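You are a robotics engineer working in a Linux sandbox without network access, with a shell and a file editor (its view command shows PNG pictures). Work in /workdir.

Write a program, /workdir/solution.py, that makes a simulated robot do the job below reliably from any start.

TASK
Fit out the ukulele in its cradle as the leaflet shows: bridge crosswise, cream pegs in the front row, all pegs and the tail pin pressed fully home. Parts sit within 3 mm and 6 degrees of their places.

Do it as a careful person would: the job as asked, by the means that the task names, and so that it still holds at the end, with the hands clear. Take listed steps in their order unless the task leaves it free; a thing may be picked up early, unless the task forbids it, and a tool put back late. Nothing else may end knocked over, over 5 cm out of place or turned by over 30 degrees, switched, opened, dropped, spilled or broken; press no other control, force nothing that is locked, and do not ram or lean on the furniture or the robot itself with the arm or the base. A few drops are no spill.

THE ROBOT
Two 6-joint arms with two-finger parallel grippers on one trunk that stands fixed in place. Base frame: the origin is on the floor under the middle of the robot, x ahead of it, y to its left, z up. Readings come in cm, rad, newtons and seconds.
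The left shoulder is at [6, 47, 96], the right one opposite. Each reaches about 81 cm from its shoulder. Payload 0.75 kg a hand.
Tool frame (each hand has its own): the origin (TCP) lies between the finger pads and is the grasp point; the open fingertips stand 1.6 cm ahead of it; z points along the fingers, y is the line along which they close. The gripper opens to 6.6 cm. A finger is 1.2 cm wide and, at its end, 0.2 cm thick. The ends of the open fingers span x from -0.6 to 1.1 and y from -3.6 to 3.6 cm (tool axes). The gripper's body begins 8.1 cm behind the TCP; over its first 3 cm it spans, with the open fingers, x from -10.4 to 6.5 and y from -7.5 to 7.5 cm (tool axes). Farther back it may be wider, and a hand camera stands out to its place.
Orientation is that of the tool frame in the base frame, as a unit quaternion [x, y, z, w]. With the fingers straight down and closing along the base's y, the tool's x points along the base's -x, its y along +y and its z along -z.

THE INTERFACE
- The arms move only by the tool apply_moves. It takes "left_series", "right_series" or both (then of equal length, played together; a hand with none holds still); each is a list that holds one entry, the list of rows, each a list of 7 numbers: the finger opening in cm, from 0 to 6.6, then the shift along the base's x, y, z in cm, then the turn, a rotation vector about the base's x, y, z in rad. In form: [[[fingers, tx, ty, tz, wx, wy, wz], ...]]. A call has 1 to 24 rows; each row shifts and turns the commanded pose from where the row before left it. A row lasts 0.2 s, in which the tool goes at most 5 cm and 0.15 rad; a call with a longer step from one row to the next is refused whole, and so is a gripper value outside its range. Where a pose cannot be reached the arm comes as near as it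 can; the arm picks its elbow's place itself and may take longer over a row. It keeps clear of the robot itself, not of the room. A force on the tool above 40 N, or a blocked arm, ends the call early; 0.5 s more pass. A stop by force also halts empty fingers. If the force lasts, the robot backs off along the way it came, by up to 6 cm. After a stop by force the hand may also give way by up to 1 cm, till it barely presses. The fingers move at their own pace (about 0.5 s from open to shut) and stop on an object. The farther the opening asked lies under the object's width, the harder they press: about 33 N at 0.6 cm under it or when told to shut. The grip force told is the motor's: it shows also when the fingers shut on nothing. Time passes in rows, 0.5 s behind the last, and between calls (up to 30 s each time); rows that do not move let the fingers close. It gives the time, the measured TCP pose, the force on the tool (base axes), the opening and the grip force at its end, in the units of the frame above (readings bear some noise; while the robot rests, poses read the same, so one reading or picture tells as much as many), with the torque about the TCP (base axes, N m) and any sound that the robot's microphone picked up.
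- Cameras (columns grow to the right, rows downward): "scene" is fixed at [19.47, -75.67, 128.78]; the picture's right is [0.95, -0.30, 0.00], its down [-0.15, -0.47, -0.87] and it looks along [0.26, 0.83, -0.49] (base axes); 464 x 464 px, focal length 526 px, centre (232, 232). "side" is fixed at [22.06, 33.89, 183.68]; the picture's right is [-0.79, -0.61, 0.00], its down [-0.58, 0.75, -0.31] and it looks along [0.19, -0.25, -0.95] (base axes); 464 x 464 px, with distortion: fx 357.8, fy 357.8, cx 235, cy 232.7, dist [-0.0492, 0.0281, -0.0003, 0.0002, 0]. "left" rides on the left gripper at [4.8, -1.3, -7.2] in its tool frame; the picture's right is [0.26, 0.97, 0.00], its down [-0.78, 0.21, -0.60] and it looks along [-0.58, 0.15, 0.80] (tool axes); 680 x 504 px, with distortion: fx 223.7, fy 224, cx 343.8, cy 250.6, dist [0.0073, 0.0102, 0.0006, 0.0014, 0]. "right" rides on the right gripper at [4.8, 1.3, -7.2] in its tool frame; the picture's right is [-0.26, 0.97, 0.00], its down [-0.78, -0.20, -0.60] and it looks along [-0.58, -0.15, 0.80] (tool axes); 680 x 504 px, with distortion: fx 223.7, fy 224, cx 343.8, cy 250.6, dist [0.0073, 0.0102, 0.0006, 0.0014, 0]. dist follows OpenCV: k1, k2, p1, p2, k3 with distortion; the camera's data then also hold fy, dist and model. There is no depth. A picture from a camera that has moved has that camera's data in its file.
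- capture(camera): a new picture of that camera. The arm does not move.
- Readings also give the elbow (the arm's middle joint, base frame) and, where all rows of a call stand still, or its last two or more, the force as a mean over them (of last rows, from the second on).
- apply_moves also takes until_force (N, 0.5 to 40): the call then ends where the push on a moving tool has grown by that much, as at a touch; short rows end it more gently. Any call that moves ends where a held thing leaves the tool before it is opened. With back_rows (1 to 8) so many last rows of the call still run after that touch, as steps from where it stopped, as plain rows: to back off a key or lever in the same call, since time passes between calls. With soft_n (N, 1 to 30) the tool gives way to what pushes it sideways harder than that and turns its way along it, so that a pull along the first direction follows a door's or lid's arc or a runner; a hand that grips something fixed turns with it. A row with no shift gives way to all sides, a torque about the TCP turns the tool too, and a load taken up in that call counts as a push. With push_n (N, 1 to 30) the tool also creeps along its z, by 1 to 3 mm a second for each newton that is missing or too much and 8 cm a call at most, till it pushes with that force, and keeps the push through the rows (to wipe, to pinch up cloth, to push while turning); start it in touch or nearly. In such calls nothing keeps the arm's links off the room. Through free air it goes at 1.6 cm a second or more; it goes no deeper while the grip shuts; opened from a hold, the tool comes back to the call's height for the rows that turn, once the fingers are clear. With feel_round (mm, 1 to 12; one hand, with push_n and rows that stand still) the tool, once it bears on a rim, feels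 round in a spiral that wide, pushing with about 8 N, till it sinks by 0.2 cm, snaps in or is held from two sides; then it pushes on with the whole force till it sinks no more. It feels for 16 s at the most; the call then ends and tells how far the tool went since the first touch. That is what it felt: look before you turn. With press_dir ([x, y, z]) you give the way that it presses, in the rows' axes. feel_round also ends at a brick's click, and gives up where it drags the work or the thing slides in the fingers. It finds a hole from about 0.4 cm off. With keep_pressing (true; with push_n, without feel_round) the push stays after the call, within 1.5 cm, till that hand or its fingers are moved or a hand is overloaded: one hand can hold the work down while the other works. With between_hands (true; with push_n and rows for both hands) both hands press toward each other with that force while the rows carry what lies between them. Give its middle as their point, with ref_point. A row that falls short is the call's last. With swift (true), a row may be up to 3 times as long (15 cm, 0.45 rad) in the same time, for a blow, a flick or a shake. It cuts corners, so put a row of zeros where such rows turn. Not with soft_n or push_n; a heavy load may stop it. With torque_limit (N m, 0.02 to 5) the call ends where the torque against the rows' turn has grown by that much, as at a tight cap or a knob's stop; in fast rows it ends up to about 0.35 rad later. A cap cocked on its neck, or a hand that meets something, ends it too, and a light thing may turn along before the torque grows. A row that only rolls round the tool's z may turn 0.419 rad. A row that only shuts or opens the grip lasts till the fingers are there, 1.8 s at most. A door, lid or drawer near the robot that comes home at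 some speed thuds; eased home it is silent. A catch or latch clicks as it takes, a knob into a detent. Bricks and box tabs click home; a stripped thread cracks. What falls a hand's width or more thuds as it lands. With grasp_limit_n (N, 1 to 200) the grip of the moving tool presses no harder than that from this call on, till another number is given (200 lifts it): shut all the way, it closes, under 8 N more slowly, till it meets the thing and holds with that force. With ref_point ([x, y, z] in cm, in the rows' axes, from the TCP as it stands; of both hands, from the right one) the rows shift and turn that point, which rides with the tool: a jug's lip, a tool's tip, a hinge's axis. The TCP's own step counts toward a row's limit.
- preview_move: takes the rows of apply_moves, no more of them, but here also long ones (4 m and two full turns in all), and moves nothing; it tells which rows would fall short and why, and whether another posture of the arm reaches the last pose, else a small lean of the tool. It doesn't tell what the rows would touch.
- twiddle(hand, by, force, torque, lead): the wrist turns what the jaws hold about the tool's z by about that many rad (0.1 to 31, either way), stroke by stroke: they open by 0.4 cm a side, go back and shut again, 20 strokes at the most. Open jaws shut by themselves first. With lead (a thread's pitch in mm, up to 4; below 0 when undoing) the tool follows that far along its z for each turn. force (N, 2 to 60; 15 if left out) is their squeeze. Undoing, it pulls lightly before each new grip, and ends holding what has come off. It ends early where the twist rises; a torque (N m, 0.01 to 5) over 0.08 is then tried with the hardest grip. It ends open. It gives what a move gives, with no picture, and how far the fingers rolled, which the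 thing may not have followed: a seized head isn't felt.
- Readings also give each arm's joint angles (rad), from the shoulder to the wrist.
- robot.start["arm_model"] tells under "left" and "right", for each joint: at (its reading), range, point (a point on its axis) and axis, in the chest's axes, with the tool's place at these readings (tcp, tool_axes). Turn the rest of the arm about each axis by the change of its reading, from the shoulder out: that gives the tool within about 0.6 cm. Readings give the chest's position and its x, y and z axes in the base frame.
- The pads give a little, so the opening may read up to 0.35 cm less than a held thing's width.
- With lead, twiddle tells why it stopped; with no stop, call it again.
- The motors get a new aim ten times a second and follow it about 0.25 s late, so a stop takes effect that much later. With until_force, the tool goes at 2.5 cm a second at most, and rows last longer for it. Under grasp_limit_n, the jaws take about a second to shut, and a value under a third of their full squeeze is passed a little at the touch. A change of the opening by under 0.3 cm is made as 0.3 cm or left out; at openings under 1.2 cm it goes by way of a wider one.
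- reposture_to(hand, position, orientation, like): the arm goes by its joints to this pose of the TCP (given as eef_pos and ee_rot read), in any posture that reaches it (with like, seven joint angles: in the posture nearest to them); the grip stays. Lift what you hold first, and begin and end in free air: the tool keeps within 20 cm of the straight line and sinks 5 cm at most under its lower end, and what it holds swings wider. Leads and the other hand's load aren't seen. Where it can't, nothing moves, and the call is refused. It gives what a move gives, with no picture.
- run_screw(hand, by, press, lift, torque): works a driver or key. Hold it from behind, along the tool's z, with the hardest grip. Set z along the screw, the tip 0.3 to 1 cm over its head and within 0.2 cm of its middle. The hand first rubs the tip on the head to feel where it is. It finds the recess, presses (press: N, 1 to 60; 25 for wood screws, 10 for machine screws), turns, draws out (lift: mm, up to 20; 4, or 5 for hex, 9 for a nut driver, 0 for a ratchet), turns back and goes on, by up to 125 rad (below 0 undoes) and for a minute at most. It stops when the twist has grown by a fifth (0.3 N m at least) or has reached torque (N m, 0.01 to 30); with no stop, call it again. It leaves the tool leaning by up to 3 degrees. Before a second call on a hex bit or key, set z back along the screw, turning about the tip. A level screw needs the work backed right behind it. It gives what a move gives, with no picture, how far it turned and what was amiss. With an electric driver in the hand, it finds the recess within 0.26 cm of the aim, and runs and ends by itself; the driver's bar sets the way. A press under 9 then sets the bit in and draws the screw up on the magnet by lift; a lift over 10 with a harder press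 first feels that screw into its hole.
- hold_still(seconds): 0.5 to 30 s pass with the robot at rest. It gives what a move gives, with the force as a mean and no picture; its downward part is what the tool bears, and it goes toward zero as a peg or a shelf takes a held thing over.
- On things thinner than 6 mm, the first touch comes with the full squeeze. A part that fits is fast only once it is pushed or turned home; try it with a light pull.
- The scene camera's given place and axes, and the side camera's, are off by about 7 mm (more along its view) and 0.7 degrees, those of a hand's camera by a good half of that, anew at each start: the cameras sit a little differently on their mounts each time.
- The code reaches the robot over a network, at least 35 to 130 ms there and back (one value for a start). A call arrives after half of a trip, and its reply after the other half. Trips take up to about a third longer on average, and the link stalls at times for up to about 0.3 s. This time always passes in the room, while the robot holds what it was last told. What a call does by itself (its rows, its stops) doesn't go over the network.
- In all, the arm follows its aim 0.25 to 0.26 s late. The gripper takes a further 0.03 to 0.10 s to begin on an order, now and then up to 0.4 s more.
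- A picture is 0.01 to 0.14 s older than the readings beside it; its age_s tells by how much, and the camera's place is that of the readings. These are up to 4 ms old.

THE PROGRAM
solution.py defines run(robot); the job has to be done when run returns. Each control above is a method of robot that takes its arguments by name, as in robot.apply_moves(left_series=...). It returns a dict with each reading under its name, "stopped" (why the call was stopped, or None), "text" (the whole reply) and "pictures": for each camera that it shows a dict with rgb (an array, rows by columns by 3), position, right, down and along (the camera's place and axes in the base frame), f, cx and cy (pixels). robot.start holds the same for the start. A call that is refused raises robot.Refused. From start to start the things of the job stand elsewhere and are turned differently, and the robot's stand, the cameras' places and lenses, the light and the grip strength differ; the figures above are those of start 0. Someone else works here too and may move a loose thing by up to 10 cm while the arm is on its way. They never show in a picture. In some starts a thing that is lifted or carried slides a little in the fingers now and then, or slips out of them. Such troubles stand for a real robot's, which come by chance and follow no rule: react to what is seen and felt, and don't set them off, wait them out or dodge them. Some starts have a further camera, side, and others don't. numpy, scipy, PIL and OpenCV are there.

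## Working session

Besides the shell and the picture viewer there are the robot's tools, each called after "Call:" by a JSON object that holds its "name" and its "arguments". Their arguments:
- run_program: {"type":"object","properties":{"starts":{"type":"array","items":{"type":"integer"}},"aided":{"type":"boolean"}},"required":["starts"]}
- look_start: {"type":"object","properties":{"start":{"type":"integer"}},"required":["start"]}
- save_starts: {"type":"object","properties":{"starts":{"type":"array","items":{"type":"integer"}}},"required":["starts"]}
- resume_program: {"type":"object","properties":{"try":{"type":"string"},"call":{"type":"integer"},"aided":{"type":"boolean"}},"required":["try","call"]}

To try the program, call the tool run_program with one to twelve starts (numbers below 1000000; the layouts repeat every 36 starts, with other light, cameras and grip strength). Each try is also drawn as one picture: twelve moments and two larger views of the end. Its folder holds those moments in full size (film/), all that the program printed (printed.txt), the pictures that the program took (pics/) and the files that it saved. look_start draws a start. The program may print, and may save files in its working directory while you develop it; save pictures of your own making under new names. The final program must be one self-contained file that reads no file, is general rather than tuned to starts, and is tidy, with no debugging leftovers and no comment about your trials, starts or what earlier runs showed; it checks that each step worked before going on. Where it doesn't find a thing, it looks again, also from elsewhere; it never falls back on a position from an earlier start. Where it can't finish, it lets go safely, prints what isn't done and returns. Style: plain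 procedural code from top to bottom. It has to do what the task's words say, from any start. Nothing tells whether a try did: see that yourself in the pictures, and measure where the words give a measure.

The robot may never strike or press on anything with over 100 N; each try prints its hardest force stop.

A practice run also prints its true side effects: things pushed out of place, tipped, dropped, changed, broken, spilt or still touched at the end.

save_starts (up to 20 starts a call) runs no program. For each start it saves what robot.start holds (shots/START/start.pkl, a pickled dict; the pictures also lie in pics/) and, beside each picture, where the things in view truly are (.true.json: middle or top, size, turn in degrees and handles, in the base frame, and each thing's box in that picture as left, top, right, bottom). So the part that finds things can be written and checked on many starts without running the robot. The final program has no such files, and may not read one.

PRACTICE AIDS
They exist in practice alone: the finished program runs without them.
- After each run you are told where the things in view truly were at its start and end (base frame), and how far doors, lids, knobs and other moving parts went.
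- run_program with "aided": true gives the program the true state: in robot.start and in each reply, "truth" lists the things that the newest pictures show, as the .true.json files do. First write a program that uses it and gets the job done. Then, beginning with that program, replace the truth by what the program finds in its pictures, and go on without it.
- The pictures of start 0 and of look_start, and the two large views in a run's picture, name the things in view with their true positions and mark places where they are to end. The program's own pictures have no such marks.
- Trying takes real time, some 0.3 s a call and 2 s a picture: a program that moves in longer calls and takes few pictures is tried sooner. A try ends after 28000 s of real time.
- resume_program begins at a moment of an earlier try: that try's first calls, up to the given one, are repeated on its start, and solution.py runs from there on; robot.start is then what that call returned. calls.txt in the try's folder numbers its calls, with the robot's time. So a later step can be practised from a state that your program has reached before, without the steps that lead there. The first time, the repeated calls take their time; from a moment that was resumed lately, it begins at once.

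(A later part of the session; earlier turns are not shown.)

Call:
{"name": "run_program", "arguments": {"starts": [0,31,12,26]}}

```text
start 0: the program ran to its end; ended at 42 s after 22 calls; force stops 0; side effects: none; picture: runs/010_start0/film.png
truly, at the start (base frame, cm): round soundboard middle [57.1, 50.2, 74.9], turned 24.0 degrees; cream bone saddle middle [44.0, 43.5, 75.4], turned -90.0 degrees; black string nut middle [44.7, 30.6, 74.9], turned -119.0 degrees; dark fretboard middle [46.8, 6.0, 75.2], turned -92.0 degrees; shell medallion middle [38.5, 27.2, 74.7], turned 134.0 degrees; shell medallion middle [40.4, 20.6, 74.7], turned 155.0 degrees; cream tuning peg middle [42.0, -15.5, 76.3], turned -90.0 degrees; cream tuning peg middle [42.0, -20.5, 76.3], turned -90.0 degrees; cream tuning peg middle [42.0, -25.5, 76.3], turned -90.0 degrees; cream tuning peg middle [42.0, -30.5, 76.3], turned -90.0 degrees; black tuning peg middle [47.5, -15.5, 76.3], turned -90.0 degrees; black tuning peg middle [47.5, -20.5, 76.3], turned -90.0 degrees; black tuning peg middle [47.5, -25.5, 76.3], turned -90.0 degrees; black tuning peg middle [47.5, -30.5, 76.3], turned -90.0 degrees; brass tail pin middle [44.7, -35.5, 76.0], turned -90.0 degrees
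truly, at the end (base frame, cm): round soundboard middle [57.1, 50.2, 74.9], turned 24.0 degrees; cream bone saddle middle [44.0, 43.5, 75.4], turned -90.0 degrees; black string nut middle [44.7, 30.6, 74.9], turned -119.0 degrees; dark fretboard middle [46.8, 6.0, 75.2], turned -92.0 degrees; shell medallion middle [38.5, 27.2, 74.7], turned 134.0 degrees; shell medallion middle [40.4, 20.6, 74.7], turned 155.0 degrees; cream tuning peg middle [42.0, -15.5, 76.3], turned -90.0 degrees; cream tuning peg middle [42.0, -20.5, 76.3], turned -90.0 degrees; cream tuning peg middle [42.0, -25.5, 76.3], turned -90.0 degrees; cream tuning peg middle [42.0, -30.5, 76.3], turned -90.0 degrees; black tuning peg middle [47.5, -15.5, 76.3], turned -90.0 degrees; black tuning peg middle [47.5, -20.5, 76.3], turned -90.0 degrees; black tuning peg middle [47.5, -25.5, 76.3], turned -90.0 degrees; black tuning peg middle [47.5, -30.5, 76.3], turned -90.0 degrees; brass tail pin middle [44.7, -35.5, 76.0], turned -90.0 degrees
left [-0.06 -0.06  0.03 -0.    0.    0.01] [[-0.19, -2.6, -0.77, -0.18, -0.38, -0.3], [0.1, -0.16, 0.15, 0.22, 0.35, 0.15]]
left [ 0.05  0.07 -0.05 -0.    0.01  0.  ] [[-0.12, -2.6, -0.77, -0.26, -0.48, -0.3], [0.1, -0.29, 0.3, 0.22, 0.35, 0.23]]
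left [-0.01  0.2   0.05  0.   -0.   -0.  ] [[-0.12, -2.6, -1.12, -0.24, -0.48, -0.3], [0.14, -0.06, 0.3, 0.22, 0.43, 0.26]]
left [ 0.02 -0.08 -0.06  0.    0.01  0.  ] [[-0.12, -2.6, -0.76, -0.24, -0.48, -0.3], [0.15, -0.43, 0.3, 0.18, 0.22, 0.19]]
right [ 0.04  0.03 -0.03  0.    0.   -0.01] [[-0.14, -2.6, -0.72, -0.22, -0.31, -0.18], [0.13, -0.16, 0.15, 0.22, 0.35, 0.16]]
right [-0.18  0.02 -0.13 -0.    0.01  0.  ] [[-0.18, -2.6, -0.72, -0.2, -0.46, -0.18], [0.13, -0.18, 0.1, 0.22, 0.35, 0.13]]
right [-0.26 -0.08 -0.15 -0.    0.01 -0.  ] [[-0.18, -2.6, -1.08, -0.2, -0.46, -0.18], [0.11, -0.03, 0.1, 0.18, 0.34, 0.1]]
right [-0.02  0.02 -0.25 -0.    0.    0.  ] [[-0.18, -2.6, -1.25, -0.2, -0.46, -0.18], [0.11, -0.1, 0.1, 0.15, 0.43, 0.11]]

start 31: the program ran to its end; ended at 40 s after 22 calls; force stops 0; side effects: none; picture: runs/010_start31/film.png
truly, at the start (base frame, cm): round soundboard middle [64.5, 21.9, 74.9], turned 38.0 degrees; cream bone saddle middle [34.0, 23.5, 75.4], turned -90.0 degrees; black string nut middle [40.6, 30.8, 74.9], turned 2.0 degrees; dark fretboard middle [34.8, -2.3, 75.1], turned -72.0 degrees; shell medallion middle [52.0, 23.8, 74.7], turned -148.0 degrees; shell medallion middle [44.8, 23.9, 74.7], turned 177.0 degrees; cream tuning peg middle [32.0, -35.5, 76.3], turned -90.0 degrees; cream tuning peg middle [32.0, -40.5, 76.3], turned -90.0 degrees; cream tuning peg middle [32.0, -45.5, 76.3], turned -90.0 degrees; cream tuning peg middle [32.0, -50.5, 76.3], turned -90.0 degrees; black tuning peg middle [37.5, -35.5, 76.3], turned -90.0 degrees; black tuning peg middle [37.5, -40.5, 76.3], turned -90.0 degrees; black tuning peg middle [37.5, -45.5, 76.3], turned -90.0 degrees; black tuning peg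 middle [37.5, -50.5, 76.3], turned -90.0 degrees; brass tail pin middle [34.7, -55.5, 76.0], turned -90.0 degrees; ukulele body middle [51.0, -15.7, 76.9], turned -90.0 degrees
truly, at the end (base frame, cm): round soundboard middle [64.5, 21.9, 74.9], turned 38.0 degrees; cream bone saddle middle [34.0, 23.5, 75.4], turned -90.0 degrees; black string nut middle [40.6, 30.8, 74.9], turned 2.0 degrees; dark fretboard middle [34.8, -2.3, 75.1], turned -72.0 degrees; shell medallion middle [52.0, 23.8, 74.7], turned -148.0 degrees; shell medallion middle [44.8, 23.9, 74.7], turned 177.0 degrees; cream tuning peg middle [32.0, -35.5, 76.3], turned -90.0 degrees; cream tuning peg middle [32.0, -40.5, 76.3], turned -90.0 degrees; cream tuning peg middle [32.0, -45.5, 76.3], turned -90.0 degrees; cream tuning peg middle [32.0, -50.5, 76.3], turned -90.0 degrees; black tuning peg middle [37.5, -35.5, 76.3], turned -90.0 degrees; black tuning peg middle [37.5, -40.5, 76.3], turned -90.0 degrees; black tuning peg middle [37.5, -45.5, 76.3], turned -90.0 degrees; black tuning peg middle [37.5, -50.5, 76.3], turned -90.0 degrees; brass tail pin middle [34.7, -55.5, 76.0], turned -90.0 degrees; ukulele body middle [51.0, -15.7, 76.9], turned -90.0 degrees
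left [-0.08  0.1   1.33 -0.02 -0.01  0.  ] [[0.09, -2.18, -0.18, -0.55, -0.56, -0.1], [0.33, 0.27, 0.15, 0.25, 0.14, 0.4]]
left [ 0.05 -0.06  1.05 -0.02 -0.01 -0.01] [[0.26, -2.18, -0.18, -0.7, -0.77, -0.1], [0.33, 0.69, 0.51, 0.25, 0.14, 0.55]]
left [-0.09  0.12  0.04 -0.    0.01 -0.  ] [[0.26, -2.18, -0.13, -0.84, -0.77, -0.1], [0.4, 0.72, 0.51, 0.25, -0.03, 0.68]]
left [-0.21 -0.16 -0.01 -0.01  0.02  0.  ] [[0.26, -2.18, 0.23, -0.84, -0.77, -0.1], [0.44, 0.39, 0.51, 0.1, -0.24, 0.61]]
right [-0.02 -0.08 -0.11 -0.   -0.   -0.  ] [[-0.16, -2.6, -0.83, -0.18, -0.25, -0.23], [0.11, -0.04, 0.15, 0.25, 0.35, 0.17]]
right [-0.1  -0.15 -0.22 -0.    0.01 -0.  ] [[-0.11, -2.6, -0.83, -0.19, -0.35, -0.23], [0.11, -0.13, 0.1, 0.25, 0.35, 0.19]]
right [-0.09 -0.06 -0.07 -0.    0.   -0.  ] [[-0.11, -2.6, -1.02, -0.19, -0.35, -0.23], [0.09, -0.06, 0.1, 0.27, 0.35, 0.12]]
right [ 0.05 -0.09 -0.18  0.    0.   -0.  ] [[-0.11, -2.6, -1.38, -0.19, -0.35, -0.23], [0.14, 0.09, 0.1, 0.24, 0.56, 0.15]]

start 12: the program ran to its end; ended at 39 s after 22 calls; force stops 0; side effects: none; picture: runs/010_start12/film.png
truly, at the start (base frame, cm): round soundboard middle [49.8, 39.8, 74.9], turned -83.0 degrees; cream bone saddle middle [39.0, 28.5, 75.4], turned -90.0 degrees; black string nut middle [44.1, 16.9, 74.9], turned -127.0 degrees; dark fretboard middle [34.3, -8.7, 75.0], turned -90.0 degrees; shell medallion middle [33.4, 15.9, 74.7], turned -68.0 degrees; shell medallion middle [43.4, -11.3, 74.7], turned -21.0 degrees; cream tuning peg middle [37.0, -30.5, 76.3], turned -90.0 degrees; cream tuning peg middle [37.0, -35.5, 76.3], turned -90.0 degrees; cream tuning peg middle [37.0, -40.5, 76.3], turned -90.0 degrees; cream tuning peg middle [37.0,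 -45.5, 76.3], turned -90.0 degrees; black tuning peg middle [42.5, -30.5, 76.3], turned -90.0 degrees; black tuning peg middle [42.5, -35.5, 76.3], turned -90.0 degrees; black tuning peg middle [42.5, -40.5, 76.3], turned -90.0 degrees; black tuning peg middle [42.5, -45.5, 76.3], turned -90.0 degrees; brass tail pin middle [39.7, -50.5, 76.0], turned -90.0 degrees; ukulele body middle [56.0, -10.7, 76.9], turned -90.0 degrees
truly, at the end (base frame, cm): round soundboard middle [49.8, 39.8, 74.9], turned -83.0 degrees; cream bone saddle middle [39.0, 28.5, 75.4], turned -90.0 degrees; black string nut middle [44.1, 16.9, 74.9], turned -127.0 degrees; dark fretboard middle [34.3, -8.7, 75.0], turned -90.0 degrees; shell medallion middle [33.4, 15.9, 74.7], turned -68.0 degrees; shell medallion middle [43.4, -11.3, 74.7], turned -21.0 degrees; cream tuning peg middle [37.0, -30.5, 76.3], turned -90.0 degrees; cream tuning peg middle [37.0, -35.5, 76.3], turned -90.0 degrees; cream tuning peg middle [37.0, -40.5, 76.3], turned -90.0 degrees; cream tuning peg middle [37.0, -45.5, 76.3], turned -90.0 degrees; black tuning peg middle [42.5, -30.5, 76.3], turned -90.0 degrees; black tuning peg middle [42.5, -35.5, 76.3], turned -90.0 degrees; black tuning peg middle [42.5, -40.5, 76.3], turned -90.0 degrees; black tuning peg middle [42.5, -45.5, 76.3], turned -90.0 degrees; brass tail pin middle [39.7, -50.5, 76.0], turned -90.0 degrees
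left [-0.05 -0.14  0.   -0.    0.01  0.01] [[-0.09, -2.6, -0.72, -0.21, -0.41, -0.13], [0.08, -0.15, 0.15, 0.21, 0.35, 0.12]]
left [-0.16  0.01 -0.03  0.    0.   -0.  ] [[-0.13, -2.6, -0.72, -0.16, -0.43, -0.13], [0.08, -0.02, -0.03, 0.21, 0.35, 0.13]]
left [-0.12  0.11 -0.22 -0.    0.    0.  ] [[-0.13, -2.6, -1.08, -0.16, -0.43, -0.13], [0.09, 0.15, -0.03, 0.17, 0.51, 0.09]]
left [-0.05  0.01 -0.4   0.01  0.01 -0.  ] [[-0.13, -2.6, -1.06, -0.16, -0.43, -0.13], [0.1, -0.11, -0.03, 0.14, 0.46, 0.09]]
right [ 0.1  -0.06  0.08 -0.   -0.01 -0.  ] [[-0.19, -2.5, -0.85, -0.21, -0.33, -0.35], [0.14, -0.1, 0.18, 0.25, 0.35, 0.22]]
right [-0.1  -0.13 -0.22 -0.    0.01 -0.  ] [[-0.13, -2.5, -0.85, -0.26, -0.47, -0.35], [0.14, -0.23, 0.17, 0.25, 0.35, 0.26]]
right [-0.09 -0.07 -0.1   0.    0.   -0.01] [[-0.13, -2.5, -1.05, -0.26, -0.47, -0.35], [0.15, -0.16, 0.17, 0.21, 0.36, 0.19]]
right [-0.03  0.01 -0.04  0.    0.    0.  ] [[-0.13, -2.5, -1.2, -0.26, -0.47, -0.35], [0.16, -0.11, 0.17, 0.18, 0.43, 0.19]]

start 26: the program ran to its end; ended at 40 s after 22 calls; force stops 0; side effects: none; picture: runs/010_start26/film.png
truly, at the start (base frame, cm): round soundboard middle [63.4, 32.5, 74.9], turned -65.0 degrees; cream bone saddle middle [39.0, 28.5, 75.4], turned -90.0 degrees; black string nut middle [38.4, 9.3, 74.9], turned -74.0 degrees; dark fretboard middle [34.9, -12.4, 75.0], turned -88.0 degrees; shell medallion middle [52.7, 43.1, 74.7], turned 131.0 degrees; shell medallion middle [37.4, 3.2, 74.7], turned -79.0 degrees; cream tuning peg middle [37.0, -30.5, 76.3], turned -90.0 degrees; cream tuning peg middle [37.0, -35.5, 76.3], turned -90.0 degrees; cream tuning peg middle [37.0, -40.5, 76.3], turned -90.0 degrees; cream tuning peg middle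 [37.0, -45.5, 76.3], turned -90.0 degrees; black tuning peg middle [42.5, -30.5, 76.3], turned -90.0 degrees; black tuning peg middle [42.5, -35.5, 76.3], turned -90.0 degrees; black tuning peg middle [42.5, -40.5, 76.3], turned -90.0 degrees; black tuning peg middle [42.5, -45.5, 76.3], turned -90.0 degrees; brass tail pin middle [39.7, -50.5, 76.0], turned -90.0 degrees; ukulele body middle [56.0, -10.7, 76.9], turned -90.0 degrees
truly, at the end (base frame, cm): round soundboard middle [63.4, 32.5, 74.9], turned -65.0 degrees; cream bone saddle middle [39.0, 28.5, 75.4], turned -90.0 degrees; black string nut middle [38.4, 9.3, 74.9], turned -74.0 degrees; dark fretboard middle [34.9, -12.4, 75.0], turned -88.0 degrees; shell medallion middle [52.7, 43.1, 74.7], turned 131.0 degrees; shell medallion middle [37.4, 3.2, 74.7], turned -79.0 degrees; cream tuning peg middle [37.0, -30.5, 76.3], turned -90.0 degrees; cream tuning peg middle [37.0, -35.5, 76.3], turned -90.0 degrees; cream tuning peg middle [37.0, -40.5, 76.3], turned -90.0 degrees; cream tuning peg middle [37.0, -45.5, 76.3], turned -90.0 degrees; black tuning peg middle [42.5, -30.5, 76.3], turned -90.0 degrees; black tuning peg middle [42.5, -35.5, 76.3], turned -90.0 degrees; black tuning peg middle [42.5, -40.5, 76.3], turned -90.0 degrees; black tuning peg middle [42.5, -45.5, 76.3], turned -90.0 degrees; brass tail pin middle [39.7, -50.5, 76.0], turned -90.0 degrees
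left [ 0.11  0.05 -0.   -0.   -0.    0.  ] [[-0.17, -2.46, -0.81, -0.21, -0.31, -0.23], [0.18, -0.21, 0.15, 0.22, 0.27, 0.29]]
left [-0.02  0.11 -0.14  0.    0.01  0.  ] [[-0.12, -2.46, -0.81, -0.21, -0.36, -0.23], [0.18, -0.31, 0.15, 0.22, 0.27, 0.27]]
left [-0.11 -0.    0.08 -0.   -0.    0.  ] [[-0.12, -2.46, -1.01, -0.21, -0.36, -0.23], [0.16, -0.14, 0.15, 0.21, 0.32, 0.24]]
left [ 0.07 -0.04 -0.1  -0.    0.    0.  ] [[-0.12, -2.46, -0.91, -0.21, -0.36, -0.23], [0.21, -0.26, 0.15, 0.14, 0.35, 0.24]]
right [ 0.17 -0.11  0.01 -0.   -0.   -0.  ] [[-0.2, -2.63, -0.73, -0.21, -0.29, -0.34], [0.17, -0.31, 0.12, 0.22, 0.35, 0.22]]
right [ 0.04 -0.14  0.21 -0.   -0.   -0.  ] [[-0.16, -2.63, -0.73, -0.16, -0.43, -0.34], [0.17, -0.24, 0.29, 0.22, 0.35, 0.22]]
right [-0.07 -0.1  -0.03 -0.    0.   -0.  ] [[-0.16, -2.63, -0.84, -0.16, -0.43, -0.34], [0.19, -0.19, 0.29, 0.21, 0.29, 0.19]]
right [-0.06 -0.08 -0.12 -0.    0.    0.  ] [[-0.16, -2.63, -1.2, -0.16, -0.43, -0.34], [0.19, 0.0, 0.29, 0.21, 0.44, 0.23]]
```

```bash
cd /workdir && ls && wc -l src/*.py && cat src/00_head.py src/10_geom.py src/15_kinematics.py src/20_shapes.py
```

```text
dv.py
e1.py
e2.py
e3.py
e4.py
eng.py
eng0.py
explib.py
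m1.py
m2.py
m3.py
m4.py
m5.py
m6.py
m7.py
m8.py
mont.py
pics
plot.py
runs
shots
solution.py
src
start0
t.py
v
    6 src/00_head.py
   74 src/10_geom.py
   51 src/15_kinematics.py
   64 src/20_shapes.py
  237 src/30_vision.py
  111 src/35_things.py
  207 src/40_scene.py
  163 src/50_arm.py
  913 total
"""Fits out the Tahitian ukulele in its cradle, in the order of the leaflet."""
import cv2
import numpy as np
from scipy.spatial import ConvexHull
from scipy.spatial.transform import Rotation

# ---------------------------------------------------------------- poses (4 x 4 matrices, cm)

UP = np.array([0.0, 0.0, 1.0])
DEG = np.pi / 180


def unit(v):
    v = np.asarray(v, float)
    return v / np.maximum(np.linalg.norm(v, axis=-1, keepdims=True), 1e-12)


def pose(place=(0, 0, 0), axes=np.eye(3)):
    T = np.eye(4)
    T[:3, :3], T[:3, 3] = axes, place
    return T


def turn(rotvec):
    return Rotation.from_rotvec(rotvec).as_matrix()


def spin(axis, degrees):
    return pose(axes=turn(np.eye(3)["xyz".index(axis)] * degrees * DEG))


def inv(T):
    return pose(-T[:3, :3].T @ T[:3, 3], T[:3, :3].T)


def carry(T, points):
    return np.asarray(points, float) @ T[:3, :3].T + T[:3, 3]


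def shifted(T, shift):
    return pose(T[:3, 3] + shift, T[:3, :3])


def twisted(T, twist):
    """T shifted by twist[:3] and turned by twist[3:] about its own origin, in the outer axes."""
    return pose(T[:3, 3] + twist[:3], turn(twist[3:]) @ T[:3, :3])


def twist_to(A, B):
    return np.r_[B[:3, 3] - A[:3, 3], Rotation.from_matrix(B[:3, :3] @ A[:3, :3].T).as_rotvec()]


def skew(v):
    v = np.asarray(v, float)
    o = np.zeros(v.shape[:-1])
    rows = [[o, -v[..., 2], v[..., 1]], [v[..., 2], o, -v[..., 0]], [-v[..., 1], v[..., 0], o]]
    return np.stack([np.stack(r, -1) for r in rows], -2)


def spread(shift, degrees, axes=np.eye(3)):
    """Covariance of a twist from its deviations along and about the given axes."""
    A = np.kron(np.eye(2), axes)
    return A @ np.diag(np.r_[np.ones(3) * shift, np.ones(3) * degrees * DEG] ** 2) @ A.T


def lever(cov, arm):
    """The covariance of a twist, taken about a point that lies `arm` from its pivot."""
    A = np.eye(6)
    A[:3, 3:] = -skew(arm)
    return A @ cov @ A.T


def heading(T):
    return np.arctan2(T[1, 0], T[0, 0]) / DEG


def lean(T):
    return np.arccos(np.clip(T[2, 2], -1, 1)) / DEG


# ---------------------------------------------------------------- arm kinematics

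TURNING = [0, 1, 3, 4, 5, 6]
WRIST_AXES = np.array([[0.0, 0.0, 1.0], [0.0, 1.0, 0.0], [-1.0, 0.0, 0.0]])


def about(axis, angles):
    return turn(np.multiply.outer(angles, np.eye(3)[axis]))


def links_of(start, hand):
    """Lengths and joint limits of an arm, from the robot's own model."""
    model = start["arm_model"][hand]
    points, at = np.array(model["point"]), np.array(model["at"])
    upper, ahead = points[3] - points[1], np.cross(model["axis"][1], UP)
    return dict(shoulder=points[1] + start["chest position"], upper=np.linalg.norm(upper),
                rest=np.arctan2(upper[2], upper @ ahead) + at[1], fore=np.linalg.norm(points[5] - points[3]),
                hand=np.linalg.norm(model["tcp"] - points[5]), sense=model["axis"][0][2], limits=np.array(model["range"])[TURNING])


def skeleton(links, q):
    """The tool's pose, and a point and the direction of each joint's axis."""
    s = links["sense"]
    waist = about(2, s * q[0])
    fore = waist @ about(1, q[1] + q[2] - np.pi / 2) @ about(0, s * q[3])
    hand = fore @ about(1, q[4]) @ about(0, s * q[5])
    elbow = links["shoulder"] + links["upper"] * (waist @ about(1, q[1] - links["rest"]))[:, 0]
    wrist = elbow + links["fore"] * fore[:, 0]
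    points = np.array([links["shoulder"], links["shoulder"], elbow, wrist, wrist, wrist])
    axes = np.array([s * UP, waist[:, 1], waist[:, 1], s * fore[:, 0], fore[:, 1], s * hand[:, 0]])
    return pose(wrist + links["hand"] * hand[:, 0], hand @ WRIST_AXES), points, axes


def tool_at(links, q):
    return skeleton(links, q)[0]


def joints_for(links, T):
    """Joint angles, elbow up, for one tool pose or a stack of them. Out of reach the elbow comes out straight."""
    s, a, b = links["sense"], links["upper"], links["fore"]
    wrist = T[..., :3, 3] - links["hand"] * T[..., :3, 2] - links["shoulder"]
    far = np.linalg.norm(wrist, axis=-1)
    bearing, rise = np.arctan2(wrist[..., 1], wrist[..., 0]), np.arcsin(wrist[..., 2] / far)
    upper = rise + np.arccos(np.clip((a * a + far * far - b * b) / (2 * a * far), -1, 1))
    fore = rise - np.arccos(np.clip((b * b + far * far - a * a) / (2 * b * far), -1, 1))
    M = np.swapaxes(about(2, bearing) @ about(1, -fore), -1, -2) @ T[..., :3, :3] @ WRIST_AXES.T
    shoulder = links["rest"] - upper
    return np.stack([s * bearing, shoulder, np.pi / 2 - fore - shoulder, s * np.arctan2(M[..., 1, 0], -M[..., 2, 0]),
                     np.arccos(np.clip(M[..., 0, 0], -1, 1)), s * np.arctan2(M[..., 0, 1], M[..., 0, 2])], -1)


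# ---------------------------------------------------------------- shapes

# A paint is a box in (log red/green, log blue/green, log green), taken against the table's green.
PAINTS = {
    "table": [(-0.09, 0.09), (-0.12, 0.12), (-0.85, 0.45)],
    "orange": [(0.46, 0.72), (-0.75, -0.03), (-0.62, 0.35)],
    "wood": [(0.31, 0.44), (-0.32, -0.04), (-0.40, 0.55)],
    "cream": [(0.18, 0.33), (-0.02, 0.25), (-0.45, 0.90)],
    "brown": [(0.30, 0.62), (-0.35, 0.15), (-1.50, -0.35)],
    "black": [(-0.15, 0.60), (-0.45, 0.45), (-4.00, -0.85)],
    "ink": [(-0.10, 1.60), (-1.60, 0.45), (-4.00, -0.55)],
    "brass": [(0.30, 0.85), (-2.20, -0.62), (-1.20, 0.80)],
    "teal": [(-0.35, 0.12), (-0.15, 0.35), (-2.00, -0.55)],
    "petal": [(0.12, 0.30), (0.02, 0.30), (0.35, 1.20)],
    "any": [(-9, 9), (-9, 9), (-9, 9)],
}
PAINT = {name: k for k, name in enumerate(PAINTS)}
PAINT_BOX = np.array(list(PAINTS.values()), np.float32)
PAINT_SOFT = np.array([0.05, 0.08, 0.14], np.float32)


def circle(radius, x=0.0, y=0.0, n=24):
    a = np.arange(n) * 2 * np.pi / n
    return np.c_[x + radius * np.cos(a), y + radius * np.sin(a)]


def oblong(length, width, x=0.0, y=0.0):
    return np.array([[1, 1], [-1, 1], [-1, -1], [1, -1]]) * [length / 2, width / 2] + [x, y]


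def at_height(outline, z):
    return np.c_[outline, np.full(len(outline), float(z))]


def solid(points, paint, weight=1.0):
    """A convex piece. Its outline in a picture is fitted with that weight."""
    points = np.asarray(points, float)
    planes = np.unique(np.round(ConvexHull(points).equations, 5), axis=0)
    middle = points.mean(0)
    return dict(points=points, planes=planes, paint=PAINT[paint], weight=weight, middle=middle,
                radius=np.linalg.norm(points - middle, axis=1).max())


def prism(outline, z0, z1, paint, weight=1.0):
    return solid(np.r_[at_height(outline, z0), at_height(outline, z1)], paint, weight)


def lathe(profile, paint, weight=1.0, x=0.0, y=0.0):
    return solid(np.vstack([at_height(circle(r, x, y), z) for r, z in profile]), paint, weight)


def marks(outline, z, inside, outside="any", weight=1.0, wall=0, closed=True):
    """Edges that run anticlockwise on a level face, as rows of
    start, end, inner paint, outer paint, weight, and the wall below (+1: seen, -1: hidden, 0: either)."""
    a = at_height(outline, z)
    rest = np.tile([PAINT[inside], PAINT[outside], weight, wall], (len(a), 1))
    rows = np.c_[a, np.roll(a, -1, 0), rest]
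    return rows if closed else rows[:-1]


def shape(solids, edges=()):
    return dict(solids=solids, marks=np.vstack([np.zeros((0, 10)), *edges]))
```

```bash
cd /workdir && cat src/30_vision.py src/35_things.py
```

```text
# ---------------------------------------------------------------- fitting shapes to pictures


def read_picture(picture):
    """A picture brought to even exposure, with the colour of the table in it and the camera's lens."""
    rgb = picture["rgb"].astype(np.float32)
    few = rgb[::4, ::4].reshape(-1, 3)
    log = np.log(few + 2)
    green = (2 * log[:, 1] - log[:, 0] - log[:, 2] > 0.25) & (log[:, 1] > log[:, 0] + 0.03) & (few[:, 1] > 0.35 * np.percentile(few[:, 1], 80))
    table = np.median(few[green], axis=0) if green.mean() > 0.01 else np.array([0.83, 1, 0.76]) * 0.8 * np.percentile(few[:, 1], 80)
    gain = 120 / max(table[1], 5)
    return dict(rgb=rgb * np.float32(gain), table=np.log(table * gain + 6).astype(np.float32), maps={},
                dist=np.array(picture.get("dist", np.zeros(5)), float), focal=np.array([picture["f"], picture.get("fy", picture["f"])]),
                centre=np.array([picture["cx"], picture["cy"]]) - 0.5)


def to_pixels(view, flat):
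    """Pixels of points given on the plane one unit ahead of the camera."""
    k1, k2, p1, p2, _ = view["dist"]
    x, y = np.clip(flat[..., 0], -4, 4), np.clip(flat[..., 1], -4, 4)
    r2 = x * x + y * y
    gain = 1 + k1 * r2 + k2 * r2 * r2
    bent = np.stack([x * gain + 2 * p1 * x * y + p2 * (r2 + 2 * x * x), y * gain + p1 * (r2 + 2 * y * y) + 2 * p2 * x * y], -1)
    return bent * view["focal"] + view["centre"]


def from_pixels(view, pixels):
    flat = (np.asarray(pixels, float) - view["centre"]) / view["focal"]
    for _ in range(12):
        flat = flat + 0.8 * (pixels - to_pixels(view, flat)) / view["focal"]
    return np.concatenate([flat, np.ones(flat.shape[:-1] + (1,))], -1)


def flatten(points):
    return points[..., :2] / np.maximum(points[..., 2:], 0.3)


def project(view, points):
    return to_pixels(view, flatten(carry(inv(view["pose"]), points)))


def in_frame(view, pixels, margin=3):
    height, width = view["rgb"].shape[:2]
    return ((pixels >= margin) & (pixels <= [width - 1 - margin, height - 1 - margin])).all(-1)


def lookup(image, pixels, border=cv2.BORDER_REPLICATE):
    return cv2.remap(image, pixels.astype(np.float32), None, cv2.INTER_LINEAR, borderMode=border)


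def hues(view, rgb):
    log = np.log(np.maximum(rgb, 0) + 6) - view["table"]
    return np.stack([log[..., 0] - log[..., 1], log[..., 2] - log[..., 1], log[..., 1]], -1)


def likeness(hue, box):
    excess = np.maximum(np.maximum(box[..., 0] - hue, hue - box[..., 1]), 0) / PAINT_SOFT
    return np.exp(-0.5 * (excess * excess).sum(-1))


def paint_map(view, paint, blur=0):
    maps = view["maps"]
    if "hue" not in maps:
        maps["hue"] = hues(view, cv2.GaussianBlur(view["rgb"], (0, 0), 0.7))
    if (paint, blur) not in maps:
        maps[paint, blur] = (cv2.GaussianBlur(paint_map(view, paint), (0, 0), blur) if blur
                             else likeness(maps["hue"], PAINT_BOX[paint]))
    return maps[paint, blur]


def cast(rays, pieces, own=None):
    """Depth and paint of what rays from the camera meet first. Pieces are (solid, its pose in the camera's frame)."""
    depth, paint = np.full(len(rays), np.inf), np.full(len(rays), PAINT["any"])
    directions = unit(rays)
    for k, (piece, T) in enumerate(pieces):
        middle = carry(T, piece["middle"])
        far = np.linalg.norm(middle)
        near = directions @ middle > (np.sqrt(far ** 2 - piece["radius"] ** 2) if far > piece["radius"] else -far)
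        if own is not None:
            near &= own != k
        if not near.any():
            continue
        normals = piece["planes"][:, :3] @ T[:3, :3].T
        offsets = piece["planes"][:, 3] - normals @ T[:3, 3]
        rate = rays[near] @ normals.T
        rate[np.abs(rate) < 1e-9] = 1e-9
        t = -offsets / rate
        enter, leave = np.where(rate < 0, t, 0).max(1), np.where(rate > 0, t, np.inf).min(1)
        hit = (enter < leave) & (enter < depth[near])
        rows = np.flatnonzero(near)[hit]
        depth[rows], paint[rows] = enter[hit], piece["paint"]
    return depth, paint


def pieces_of(view, placed):
    to_camera = inv(view["pose"])
    return [(piece, to_camera @ T) for form, T in placed for piece in form["solids"]]


def edge_samples(view, placed, others=(), step=3.0, margin=2.0):
    """Points along the edges of the placed shapes that the camera sees past each other and the other shapes."""
    rows, count = [np.zeros((0, 10))], 0
    for form, T in placed:
        C = inv(view["pose"]) @ T
        m = form["marks"]
        a, b = carry(C, m[:, :3]), carry(C, m[:, 3:6])
        wall_seen = (np.cross(b - a, C[:3, 2]) * a).sum(1) < 0
        keep = (unit(a) @ C[:3, 2] < -0.12) & ((m[:, 9] == 0) | ((m[:, 9] > 0) == wall_seen))
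        rows.append(np.c_[b, a, m[:, 6:9], np.full(len(m), -1)][keep])
        for piece in form["solids"]:
            points = carry(C, piece["points"])
            if piece["weight"] and points[:, 2].min() > 0.5:
                rim = points[cv2.convexHull(flatten(points).astype(np.float32) * 200, returnPoints=False)[:, 0]]
                rest = np.tile([piece["paint"], PAINT["any"], piece["weight"], count], (len(rim), 1))
                rows.append(np.c_[rim, np.roll(rim, -1, 0), rest])
            count += 1
    rows = np.vstack(rows)
    rows = rows[(rows[:, 2] > 0.5) & (rows[:, 5] > 0.5)]
    ends = to_pixels(view, flatten(rows[:, :6].reshape(-1, 2, 3)))
    lengths = np.minimum(np.linalg.norm(ends[:, 1] - ends[:, 0], axis=1), 900)
    total = np.cumsum(lengths)
    places = np.arange(step / 2, total[-1], step) if len(rows) else np.zeros(0)
    k = np.searchsorted(total, places)
    share = 1 - (total[k] - places) / np.maximum(lengths[k], 1e-9)
    rows = rows[k]
    share = share * rows[:, 2] / (share * rows[:, 2] + (1 - share) * rows[:, 5])
    points = rows[:, :3] + share[:, None] * (rows[:, 3:6] - rows[:, :3])
    flat = flatten(points)
    pixels = to_pixels(view, flat)
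    along = unit(to_pixels(view, flatten(points + 1e-3 * unit(rows[:, 3:6] - rows[:, :3]))) - pixels)
    outward = np.c_[along[:, 1], -along[:, 0]]
    keep = in_frame(view, pixels)
    rows, points, flat, pixels, outward = (v[keep] for v in (rows, points, flat, pixels, outward))
    inside, outside, own = rows[:, 6].astype(int), rows[:, 7].astype(int), rows[:, 9].astype(int)
    pieces = pieces_of(view, [*placed, *others])
    keep = np.ones(len(rows), bool)
    for side in (-1, 1):
        depth, paint = cast(np.c_[flat + side * margin * outward / view["focal"], np.ones(len(flat))], pieces, own)
        keep &= depth > points[:, 2] - np.where(own < 0, 0.25 + 0.035 * points[:, 2], 0.1)
    keep &= (own < 0) | (paint != inside)
    found = dict(points=carry(view["pose"], points), pixels=pixels, outward=outward, inside=inside, outside=outside, weight=rows[:, 8])
    return {name: values[keep] for name, values in found.items()}


def pixel_rates(view, points, pivot):
    """How the pixels of points move as their body is twisted about the pivot."""
    base = project(view, points)
    rates = np.stack([(project(view, points + 0.01 * e) - base) / 0.01 for e in np.eye(3)], -1)
    return np.concatenate([rates, -rates @ skew(points - pivot)], -1)


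def find_edges(view, samples, reach):
    """For each sample: how far outward its edge lies in the picture, and how well that edge matches its paints."""
    pixels, outward = samples["pixels"], samples["outward"]
    steps = np.arange(-2 * (reach + 2), 2 * (reach + 2) + 1) / 2
    line = pixels[:, None] + steps[:, None] * outward[:, None]
    along = (outward[:, ::-1] * [1, -1])[:, None]
    profile = sum(lookup(view["rgb"], line + s * along) for s in (-0.8, 0, 0.8)) / 3
    hue = hues(view, profile)
    inner, outer = hue[:, :-8], hue[:, 8:]
    box_in, box_out = PAINT_BOX[samples["inside"]][:, None], PAINT_BOX[samples["outside"]][:, None]
    match = np.where((samples["outside"] == PAINT["any"])[:, None], 1 - 0.7 * likeness(outer, box_in), likeness(outer, box_out))
    match = match * likeness(inner, box_in)
    contrast = profile[:, 8:] - profile[:, :-8]
    slope = ((profile[:, 5:-3] - profile[:, 3:-5]) * unit(contrast)).sum(-1)
    level = profile[:, 4:-4].mean(-1) + 25
    quality = match * np.clip(slope / level / 0.12 - 0.25, 0, 1)
    peak = (slope[:, 1:-1] >= slope[:, :-2]) & (slope[:, 1:-1] > slope[:, 2:])
    offsets = steps[5:-5]
    worth = peak * quality[:, 1:-1] * np.sqrt(np.maximum(slope[:, 1:-1], 0)) * np.exp(-(offsets / reach) ** 2)
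    k, n = worth.argmax(1), np.arange(len(pixels))
    a, b, c = slope[n, k], slope[n, k + 1], slope[n, k + 2]
    fine = np.clip(0.25 * (a - c) / np.minimum(a - 2 * b + c, -1e-6), -0.25, 0.25)
    return offsets[k] + fine, quality[n, k + 1] * peak[n, k]


def sift(view, form, T, cov, others, blurs):
    """The pose within the covariance at which the shape's paints best lie on those of the picture."""
    dice = np.random.default_rng(0)
    start, root = T, np.linalg.cholesky(cov)
    mean, scatter = np.zeros(6), np.eye(6)
    for blur in blurs:
        T = twisted(start, root @ mean)
        s = edge_samples(view, [(form, T)], others, step=max(2.0, blur), margin=1.0)
        if len(s["pixels"]) < 8:
            return T
        thin = slice(None, None, 1 + len(s["pixels"]) // 260)
        s = {name: values[thin] for name, values in s.items()}
        rates = pixel_rates(view, s["points"], T[:3, 3]) @ root
        free = s["outside"] == PAINT["any"]
        centre = mean
        for _ in range(3):
            tries = np.r_[[mean], dice.multivariate_normal(mean, scatter, 500)]
            pixels = s["pixels"] + np.einsum("nij,kj->kni", rates, tries - centre)
            score = np.zeros(pixels.shape[:2])
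            for paint in np.unique(s["inside"]):
                rows, image = s["inside"] == paint, paint_map(view, paint, blur)
                span = (blur + 0.7) * s["outward"][rows]
                score[:, rows] = lookup(image, pixels[:, rows] - span) - lookup(image, pixels[:, rows] + span)
            for paint in np.unique(s["outside"][~free]):
                rows, image = s["outside"] == paint, paint_map(view, paint, blur)
                span = (blur + 0.7) * s["outward"][rows]
                score[:, rows] = (score[:, rows] + lookup(image, pixels[:, rows] + span) - lookup(image, pixels[:, rows] - span)) / 2
            total = (score * in_frame(view, pixels, 0)).mean(1) - 0.004 * (tries ** 2).sum(1)
            best = tries[np.argsort(-total)[:25]]
            mean, scatter = best[:6].mean(0), 0.85 * np.cov(best.T) + 0.2 * scatter
    return twisted(start, root @ mean)


def fit(view, form, T, cov, others=(), start=None):
    """Fits a shape that is expected at T, within cov (start: where it is known to show). Gives its pose,
    that pose's covariance, the share of its visible edges that were found, and their number."""
    expected, prior, T = T, np.linalg.inv(cov), T if start is None else start
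    s = edge_samples(view, [(form, T)], others, step=6)
    if len(s["pixels"]) < 4:
        return dict(pose=expected, cov=cov, share=0.0, count=0)
    rates = np.einsum("ni,nij->nj", s["outward"], pixel_rates(view, s["points"], T[:3, 3]))
    doubt = np.sqrt(np.einsum("ni,ij,nj", rates, cov, rates) / len(rates))
    blurs = [blur for blur in (16, 10, 6, 3, 1.5) if blur <= min(doubt, 0.3 * np.ptp(s["pixels"], axis=0).max())]
    if blurs and start is None:
        T = sift(view, form, T, cov, others, blurs)
    for reach in (5, 3, 2):
        s = edge_samples(view, [(form, T)], others, step=2.5)
        if len(s["pixels"]) < 8:
            return dict(pose=expected, cov=cov, share=0.0, count=0)
        offsets, quality = find_edges(view, s, reach)
        rates = np.einsum("ni,nij->nj", s["outward"], pixel_rates(view, s["points"], T[:3, 3]))
        gone, twist = twist_to(expected, T), np.zeros(6)
        for scale in np.geomspace(0.6 * reach, 0.22 * reach + 0.1, 6):
            weight = 1.5 * quality * s["weight"] / (1 + ((offsets - rates @ twist) / scale) ** 2) ** 2
            information = prior + (rates.T * weight) @ rates
            twist = np.linalg.solve(information, (rates.T * weight) @ offsets - prior @ gone)
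        T = twisted(T, twist)
    good = (quality > 0.25) & (np.abs(offsets - rates @ twist) < 1.0)
    return dict(pose=T, cov=np.linalg.inv(information), share=np.average(good, weights=s["weight"]), count=int(good.sum()))


# ---------------------------------------------------------------- the things of the job (cm)

# The ukulele's frame: the middle of the sound hole on the top face, y toward the tail.
HALF_BODY = np.array([[1.31, 10.54], [2.92, 10.26], [4.39, 9.63], [5.78, 8.57], [6.83, 7.08], [7.68, 5.47], [8.14, 3.41],
                      [8.33, 1.2], [8.31, -1.02], [7.83, -3.04], [7.08, -5.52], [5.88, -8.11], [5.12, -10.37], [4.55, -12.34],
                      [3.43, -14.69], [2.36, -16.59], [2.2, -18.0], [2.11, -25.0], [2.11, -31.89], [2.78, -33.09],
                      [3.72, -34.65], [3.85, -37.0], [3.95, -41.0], [3.97, -44.61], [3.45, -45.83], [2.53, -46.48], [1.38, -46.9]])
TOP_HEIGHT = 3.8
TAIL_HOLE, NUT_SLOT, DOWELS = 8.3, -31.85, (-14.5, -27.5)
MEDALLION_PITS = [(2.7, -8.5), (-2.7, -8.5)]
PEG_ROWS, PEG_COLUMNS = {"black": 2.3, "cream": -2.3}, (-35.5, -38.5, -41.5, -44.5)
FINGERTIP = np.array([0.34, 0.0, 1.6])


def mirrored(half):
    return np.r_[half[::-1], half * [-1, 1]]


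def ukulele_shape():
    edges = [marks(mirrored(HALF_BODY), -0.1, "orange", "table", 0.3, -1), marks(mirrored(HALF_BODY), -2.5, "orange", "any", 0.1, 1),
             marks(circle(0.43, 0, TAIL_HOLE, 16), 0, "ink", "orange"), marks(oblong(3.66, 0.87, 0, NUT_SLOT), 0, "ink", "orange", 0.5),
             marks(circle(5.05, n=48), 0, "any", "orange", 0.3, -1)]
    for k in range(36):
        angles, radii = (10 * k + np.array([-4.18, 0, 4.18])) * DEG, np.array([5.47, 6.59, 5.47])
        edges.append(marks(np.c_[radii * np.cos(angles), radii * np.sin(angles)], 0, "ink", "orange", closed=False))
    edges += [marks(circle(0.435, x, y, 16), 0, "ink", "orange") for x in PEG_ROWS.values() for y in PEG_COLUMNS]
    edges += [marks(circle(1.45, x, y), 0, "any", "orange", 0.5, -1) for x, y in MEDALLION_PITS]
    solids = [prism(mirrored(HALF_BODY[a:b]) * [0.97, 1], -2.5, -0.1, "orange", 0) for a, b in ((15, 19), (0, 16), (18, 27))]
    solids += [lathe([(0.3, 0), (0.3, 0.66), (0.19, 0.9)], "cream", 1, 0, y) for y in DOWELS]
    return shape(solids, edges)


def fingers_shape(width):
    """The two fingers at that opening, in the tool's frame."""
    wedge = np.array([(0.84, 0, 1.6), (-0.165, 0, 1.6), (0.84, 0.18, 1.6), (-0.165, 0.18, 1.6), (1.9, 0.55, -3.75), (1.9, 2.55, -3.75),
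                      (-2.69, 0.71, -5.45), (-2.69, 2.85, -5.45), (1.57, 0.7, -5.45), (1.57, 2.5, -5.45)])
    bulge = [(1.77, -3.8), (2.27, -4.3), (2.52, -4.85), (2.42, -5.45), (1.8, -5.85), (1.8, -9), (-2.8, -9), (-2.8, -5.3), (-0.3, -3.8)]
    root = np.array([(x, y, z) for x, z in bulge for y in (0.15 - 0.1 * z, 2.6)])
    return shape([solid(points * [1, side, 1] + [0, side * width / 2, 0], "black", weight)
                  for side in (-1, 1) for points, weight in ((wedge, 1), (root, 0))])


def peg_shape(paint):
    return shape([lathe([(0.4, 0), (0.4, 1.35)], paint), lathe([(0.675, 1.35), (0.675, 1.56)], paint), lathe([(0.36, 1.56), (0.36, 2.39)], paint),
                  lathe([(0.64, 2.39), (0.8, 2.57), (0.8, 3.62), (0.54, 3.9)], paint)])


def pin_shape():
    return shape([lathe([(0.4, 0), (0.4, 1.35)], "brass"), lathe([(0.68, 1.35), (0.68, 1.6)], "brass"),
                  lathe([(0.68, 1.7), (0.9, 2.0), (0.9, 2.85), (0.565, 3.2)], "brass")])


def medallion_shape():
    angles = np.arange(7, 18) * np.pi / 6
    petal = np.c_[0.72 + 0.45 * np.cos(angles), 0.26 * np.sin(angles)]
    return shape([lathe([(1.4, 0), (1.4, 1.2), (1.23, 1.4)], "teal", 0.5)],
                 [marks(petal @ about(2, k * np.pi / 3)[:2, :2], 1.4, "petal", closed=False) for k in range(6)])


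def soundboard_shape():
    return shape([prism(oblong(5.4, 1.8), 0.6, 1.8, "brown"), prism(circle(5, n=48), 0, 0.6, "wood")],
                 [marks(oblong(4.47, 0.48), 1.8, "ink", weight=0.5)])


def fretboard_shape():
    return shape([prism(oblong(4.2, 20.4), 0, 0.8, "brown")], [marks(circle(0.345, 0, y, 12), 0.8, "ink") for y in (6.65, -6.35)])


def rack_shape():
    return shape([prism(oblong(9.43, 23.9), 0, 1.75, "wood")])


def block_shape():
    return shape([prism(oblong(6, 10), 0, 1.0, "wood")], [marks(oblong(3.65, 0.9, 0, -3), 1.0, "any", "wood", 0.5)])


def rest_shape():
    return shape([prism(oblong(0.8, 17), 0, 0.7, "wood")] + [prism(oblong(8, 0.8, 0, y), 0, 0.7, "wood") for y in (-8, 8)])


def leaflet_shape():
    """The room behind the ukulele in which the leaflet leans back."""
    return shape([solid([(x, y, z - TOP_HEIGHT) for x, z in ((10, 0), (24, 27), (45, 27), (45, 0)) for y in (-56, 14)], "any", 0)])


def around(radius, z):
    return [(np.array([0, 0, z]), about(2, a * DEG)[0], 2 * radius, 0) for a in range(0, 180, 15)]


def both_ways(length, width, z):
    return [(np.array([0, 0, z]), np.eye(3)[1], width, 0), (np.array([0, 0, z]), np.eye(3)[0], length, 0.4)]


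# Per kind: its shape; the ways it can lie (turn about x, and the turn about z after which it looks the same);
# where to pinch it (point, closing direction, width, drawback); and the step between turns that fit alike.
KINDS = {
    "ukulele": dict(form=ukulele_shape(), lies=[(0, 360)], raised=TOP_HEIGHT - 2.5),
    "rack": dict(form=rack_shape(), lies=[(0, 180)]),
    "block": dict(form=block_shape(), lies=[(0, 360)]),
    "soundboard": dict(form=soundboard_shape(), lies=[(0, 180)], pinches=both_ways(5.4, 1.8, 1.05), alike=180),
    "fretboard": dict(form=fretboard_shape(), lies=[(0, 360)], alike=360, raised=0.4, slant=np.array([0.4, 3, 10]),
                      pinches=[(np.array([0, y, 0.35]), np.eye(3)[0], 4.2, (y / 6) ** 2) for y in range(-8, 9, 2)]),
    "nut": dict(form=shape([prism(oblong(3.6, 0.8), 0, 1.8, "black")]), lies=[(0, 180), (90, 180)], pinches=both_ways(3.6, 0.8, 1.1), alike=180),
    "saddle": dict(form=shape([prism(oblong(4.4, 0.4), 0, 1.9, "cream")]), lies=[(0, 180), (90, 180)], pinches=both_ways(4.4, 0.4, 1.3), alike=180),
    "medallion": dict(form=medallion_shape(), lies=[(0, 60)], pinches=around(1.4, 0.95), alike=15),
    "tail pin": dict(form=pin_shape(), lies=[(0, 15), (82, 360)], pinches=around(0.9, 2.3), alike=15),
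    "cream peg": dict(form=peg_shape("cream"), lies=[(0, 15), (82, 360)], pinches=around(0.8, 2.9), alike=15),
    "black peg": dict(form=peg_shape("black"), lies=[(0, 15), (82, 360)], pinches=around(0.8, 2.9), alike=15),
}
```

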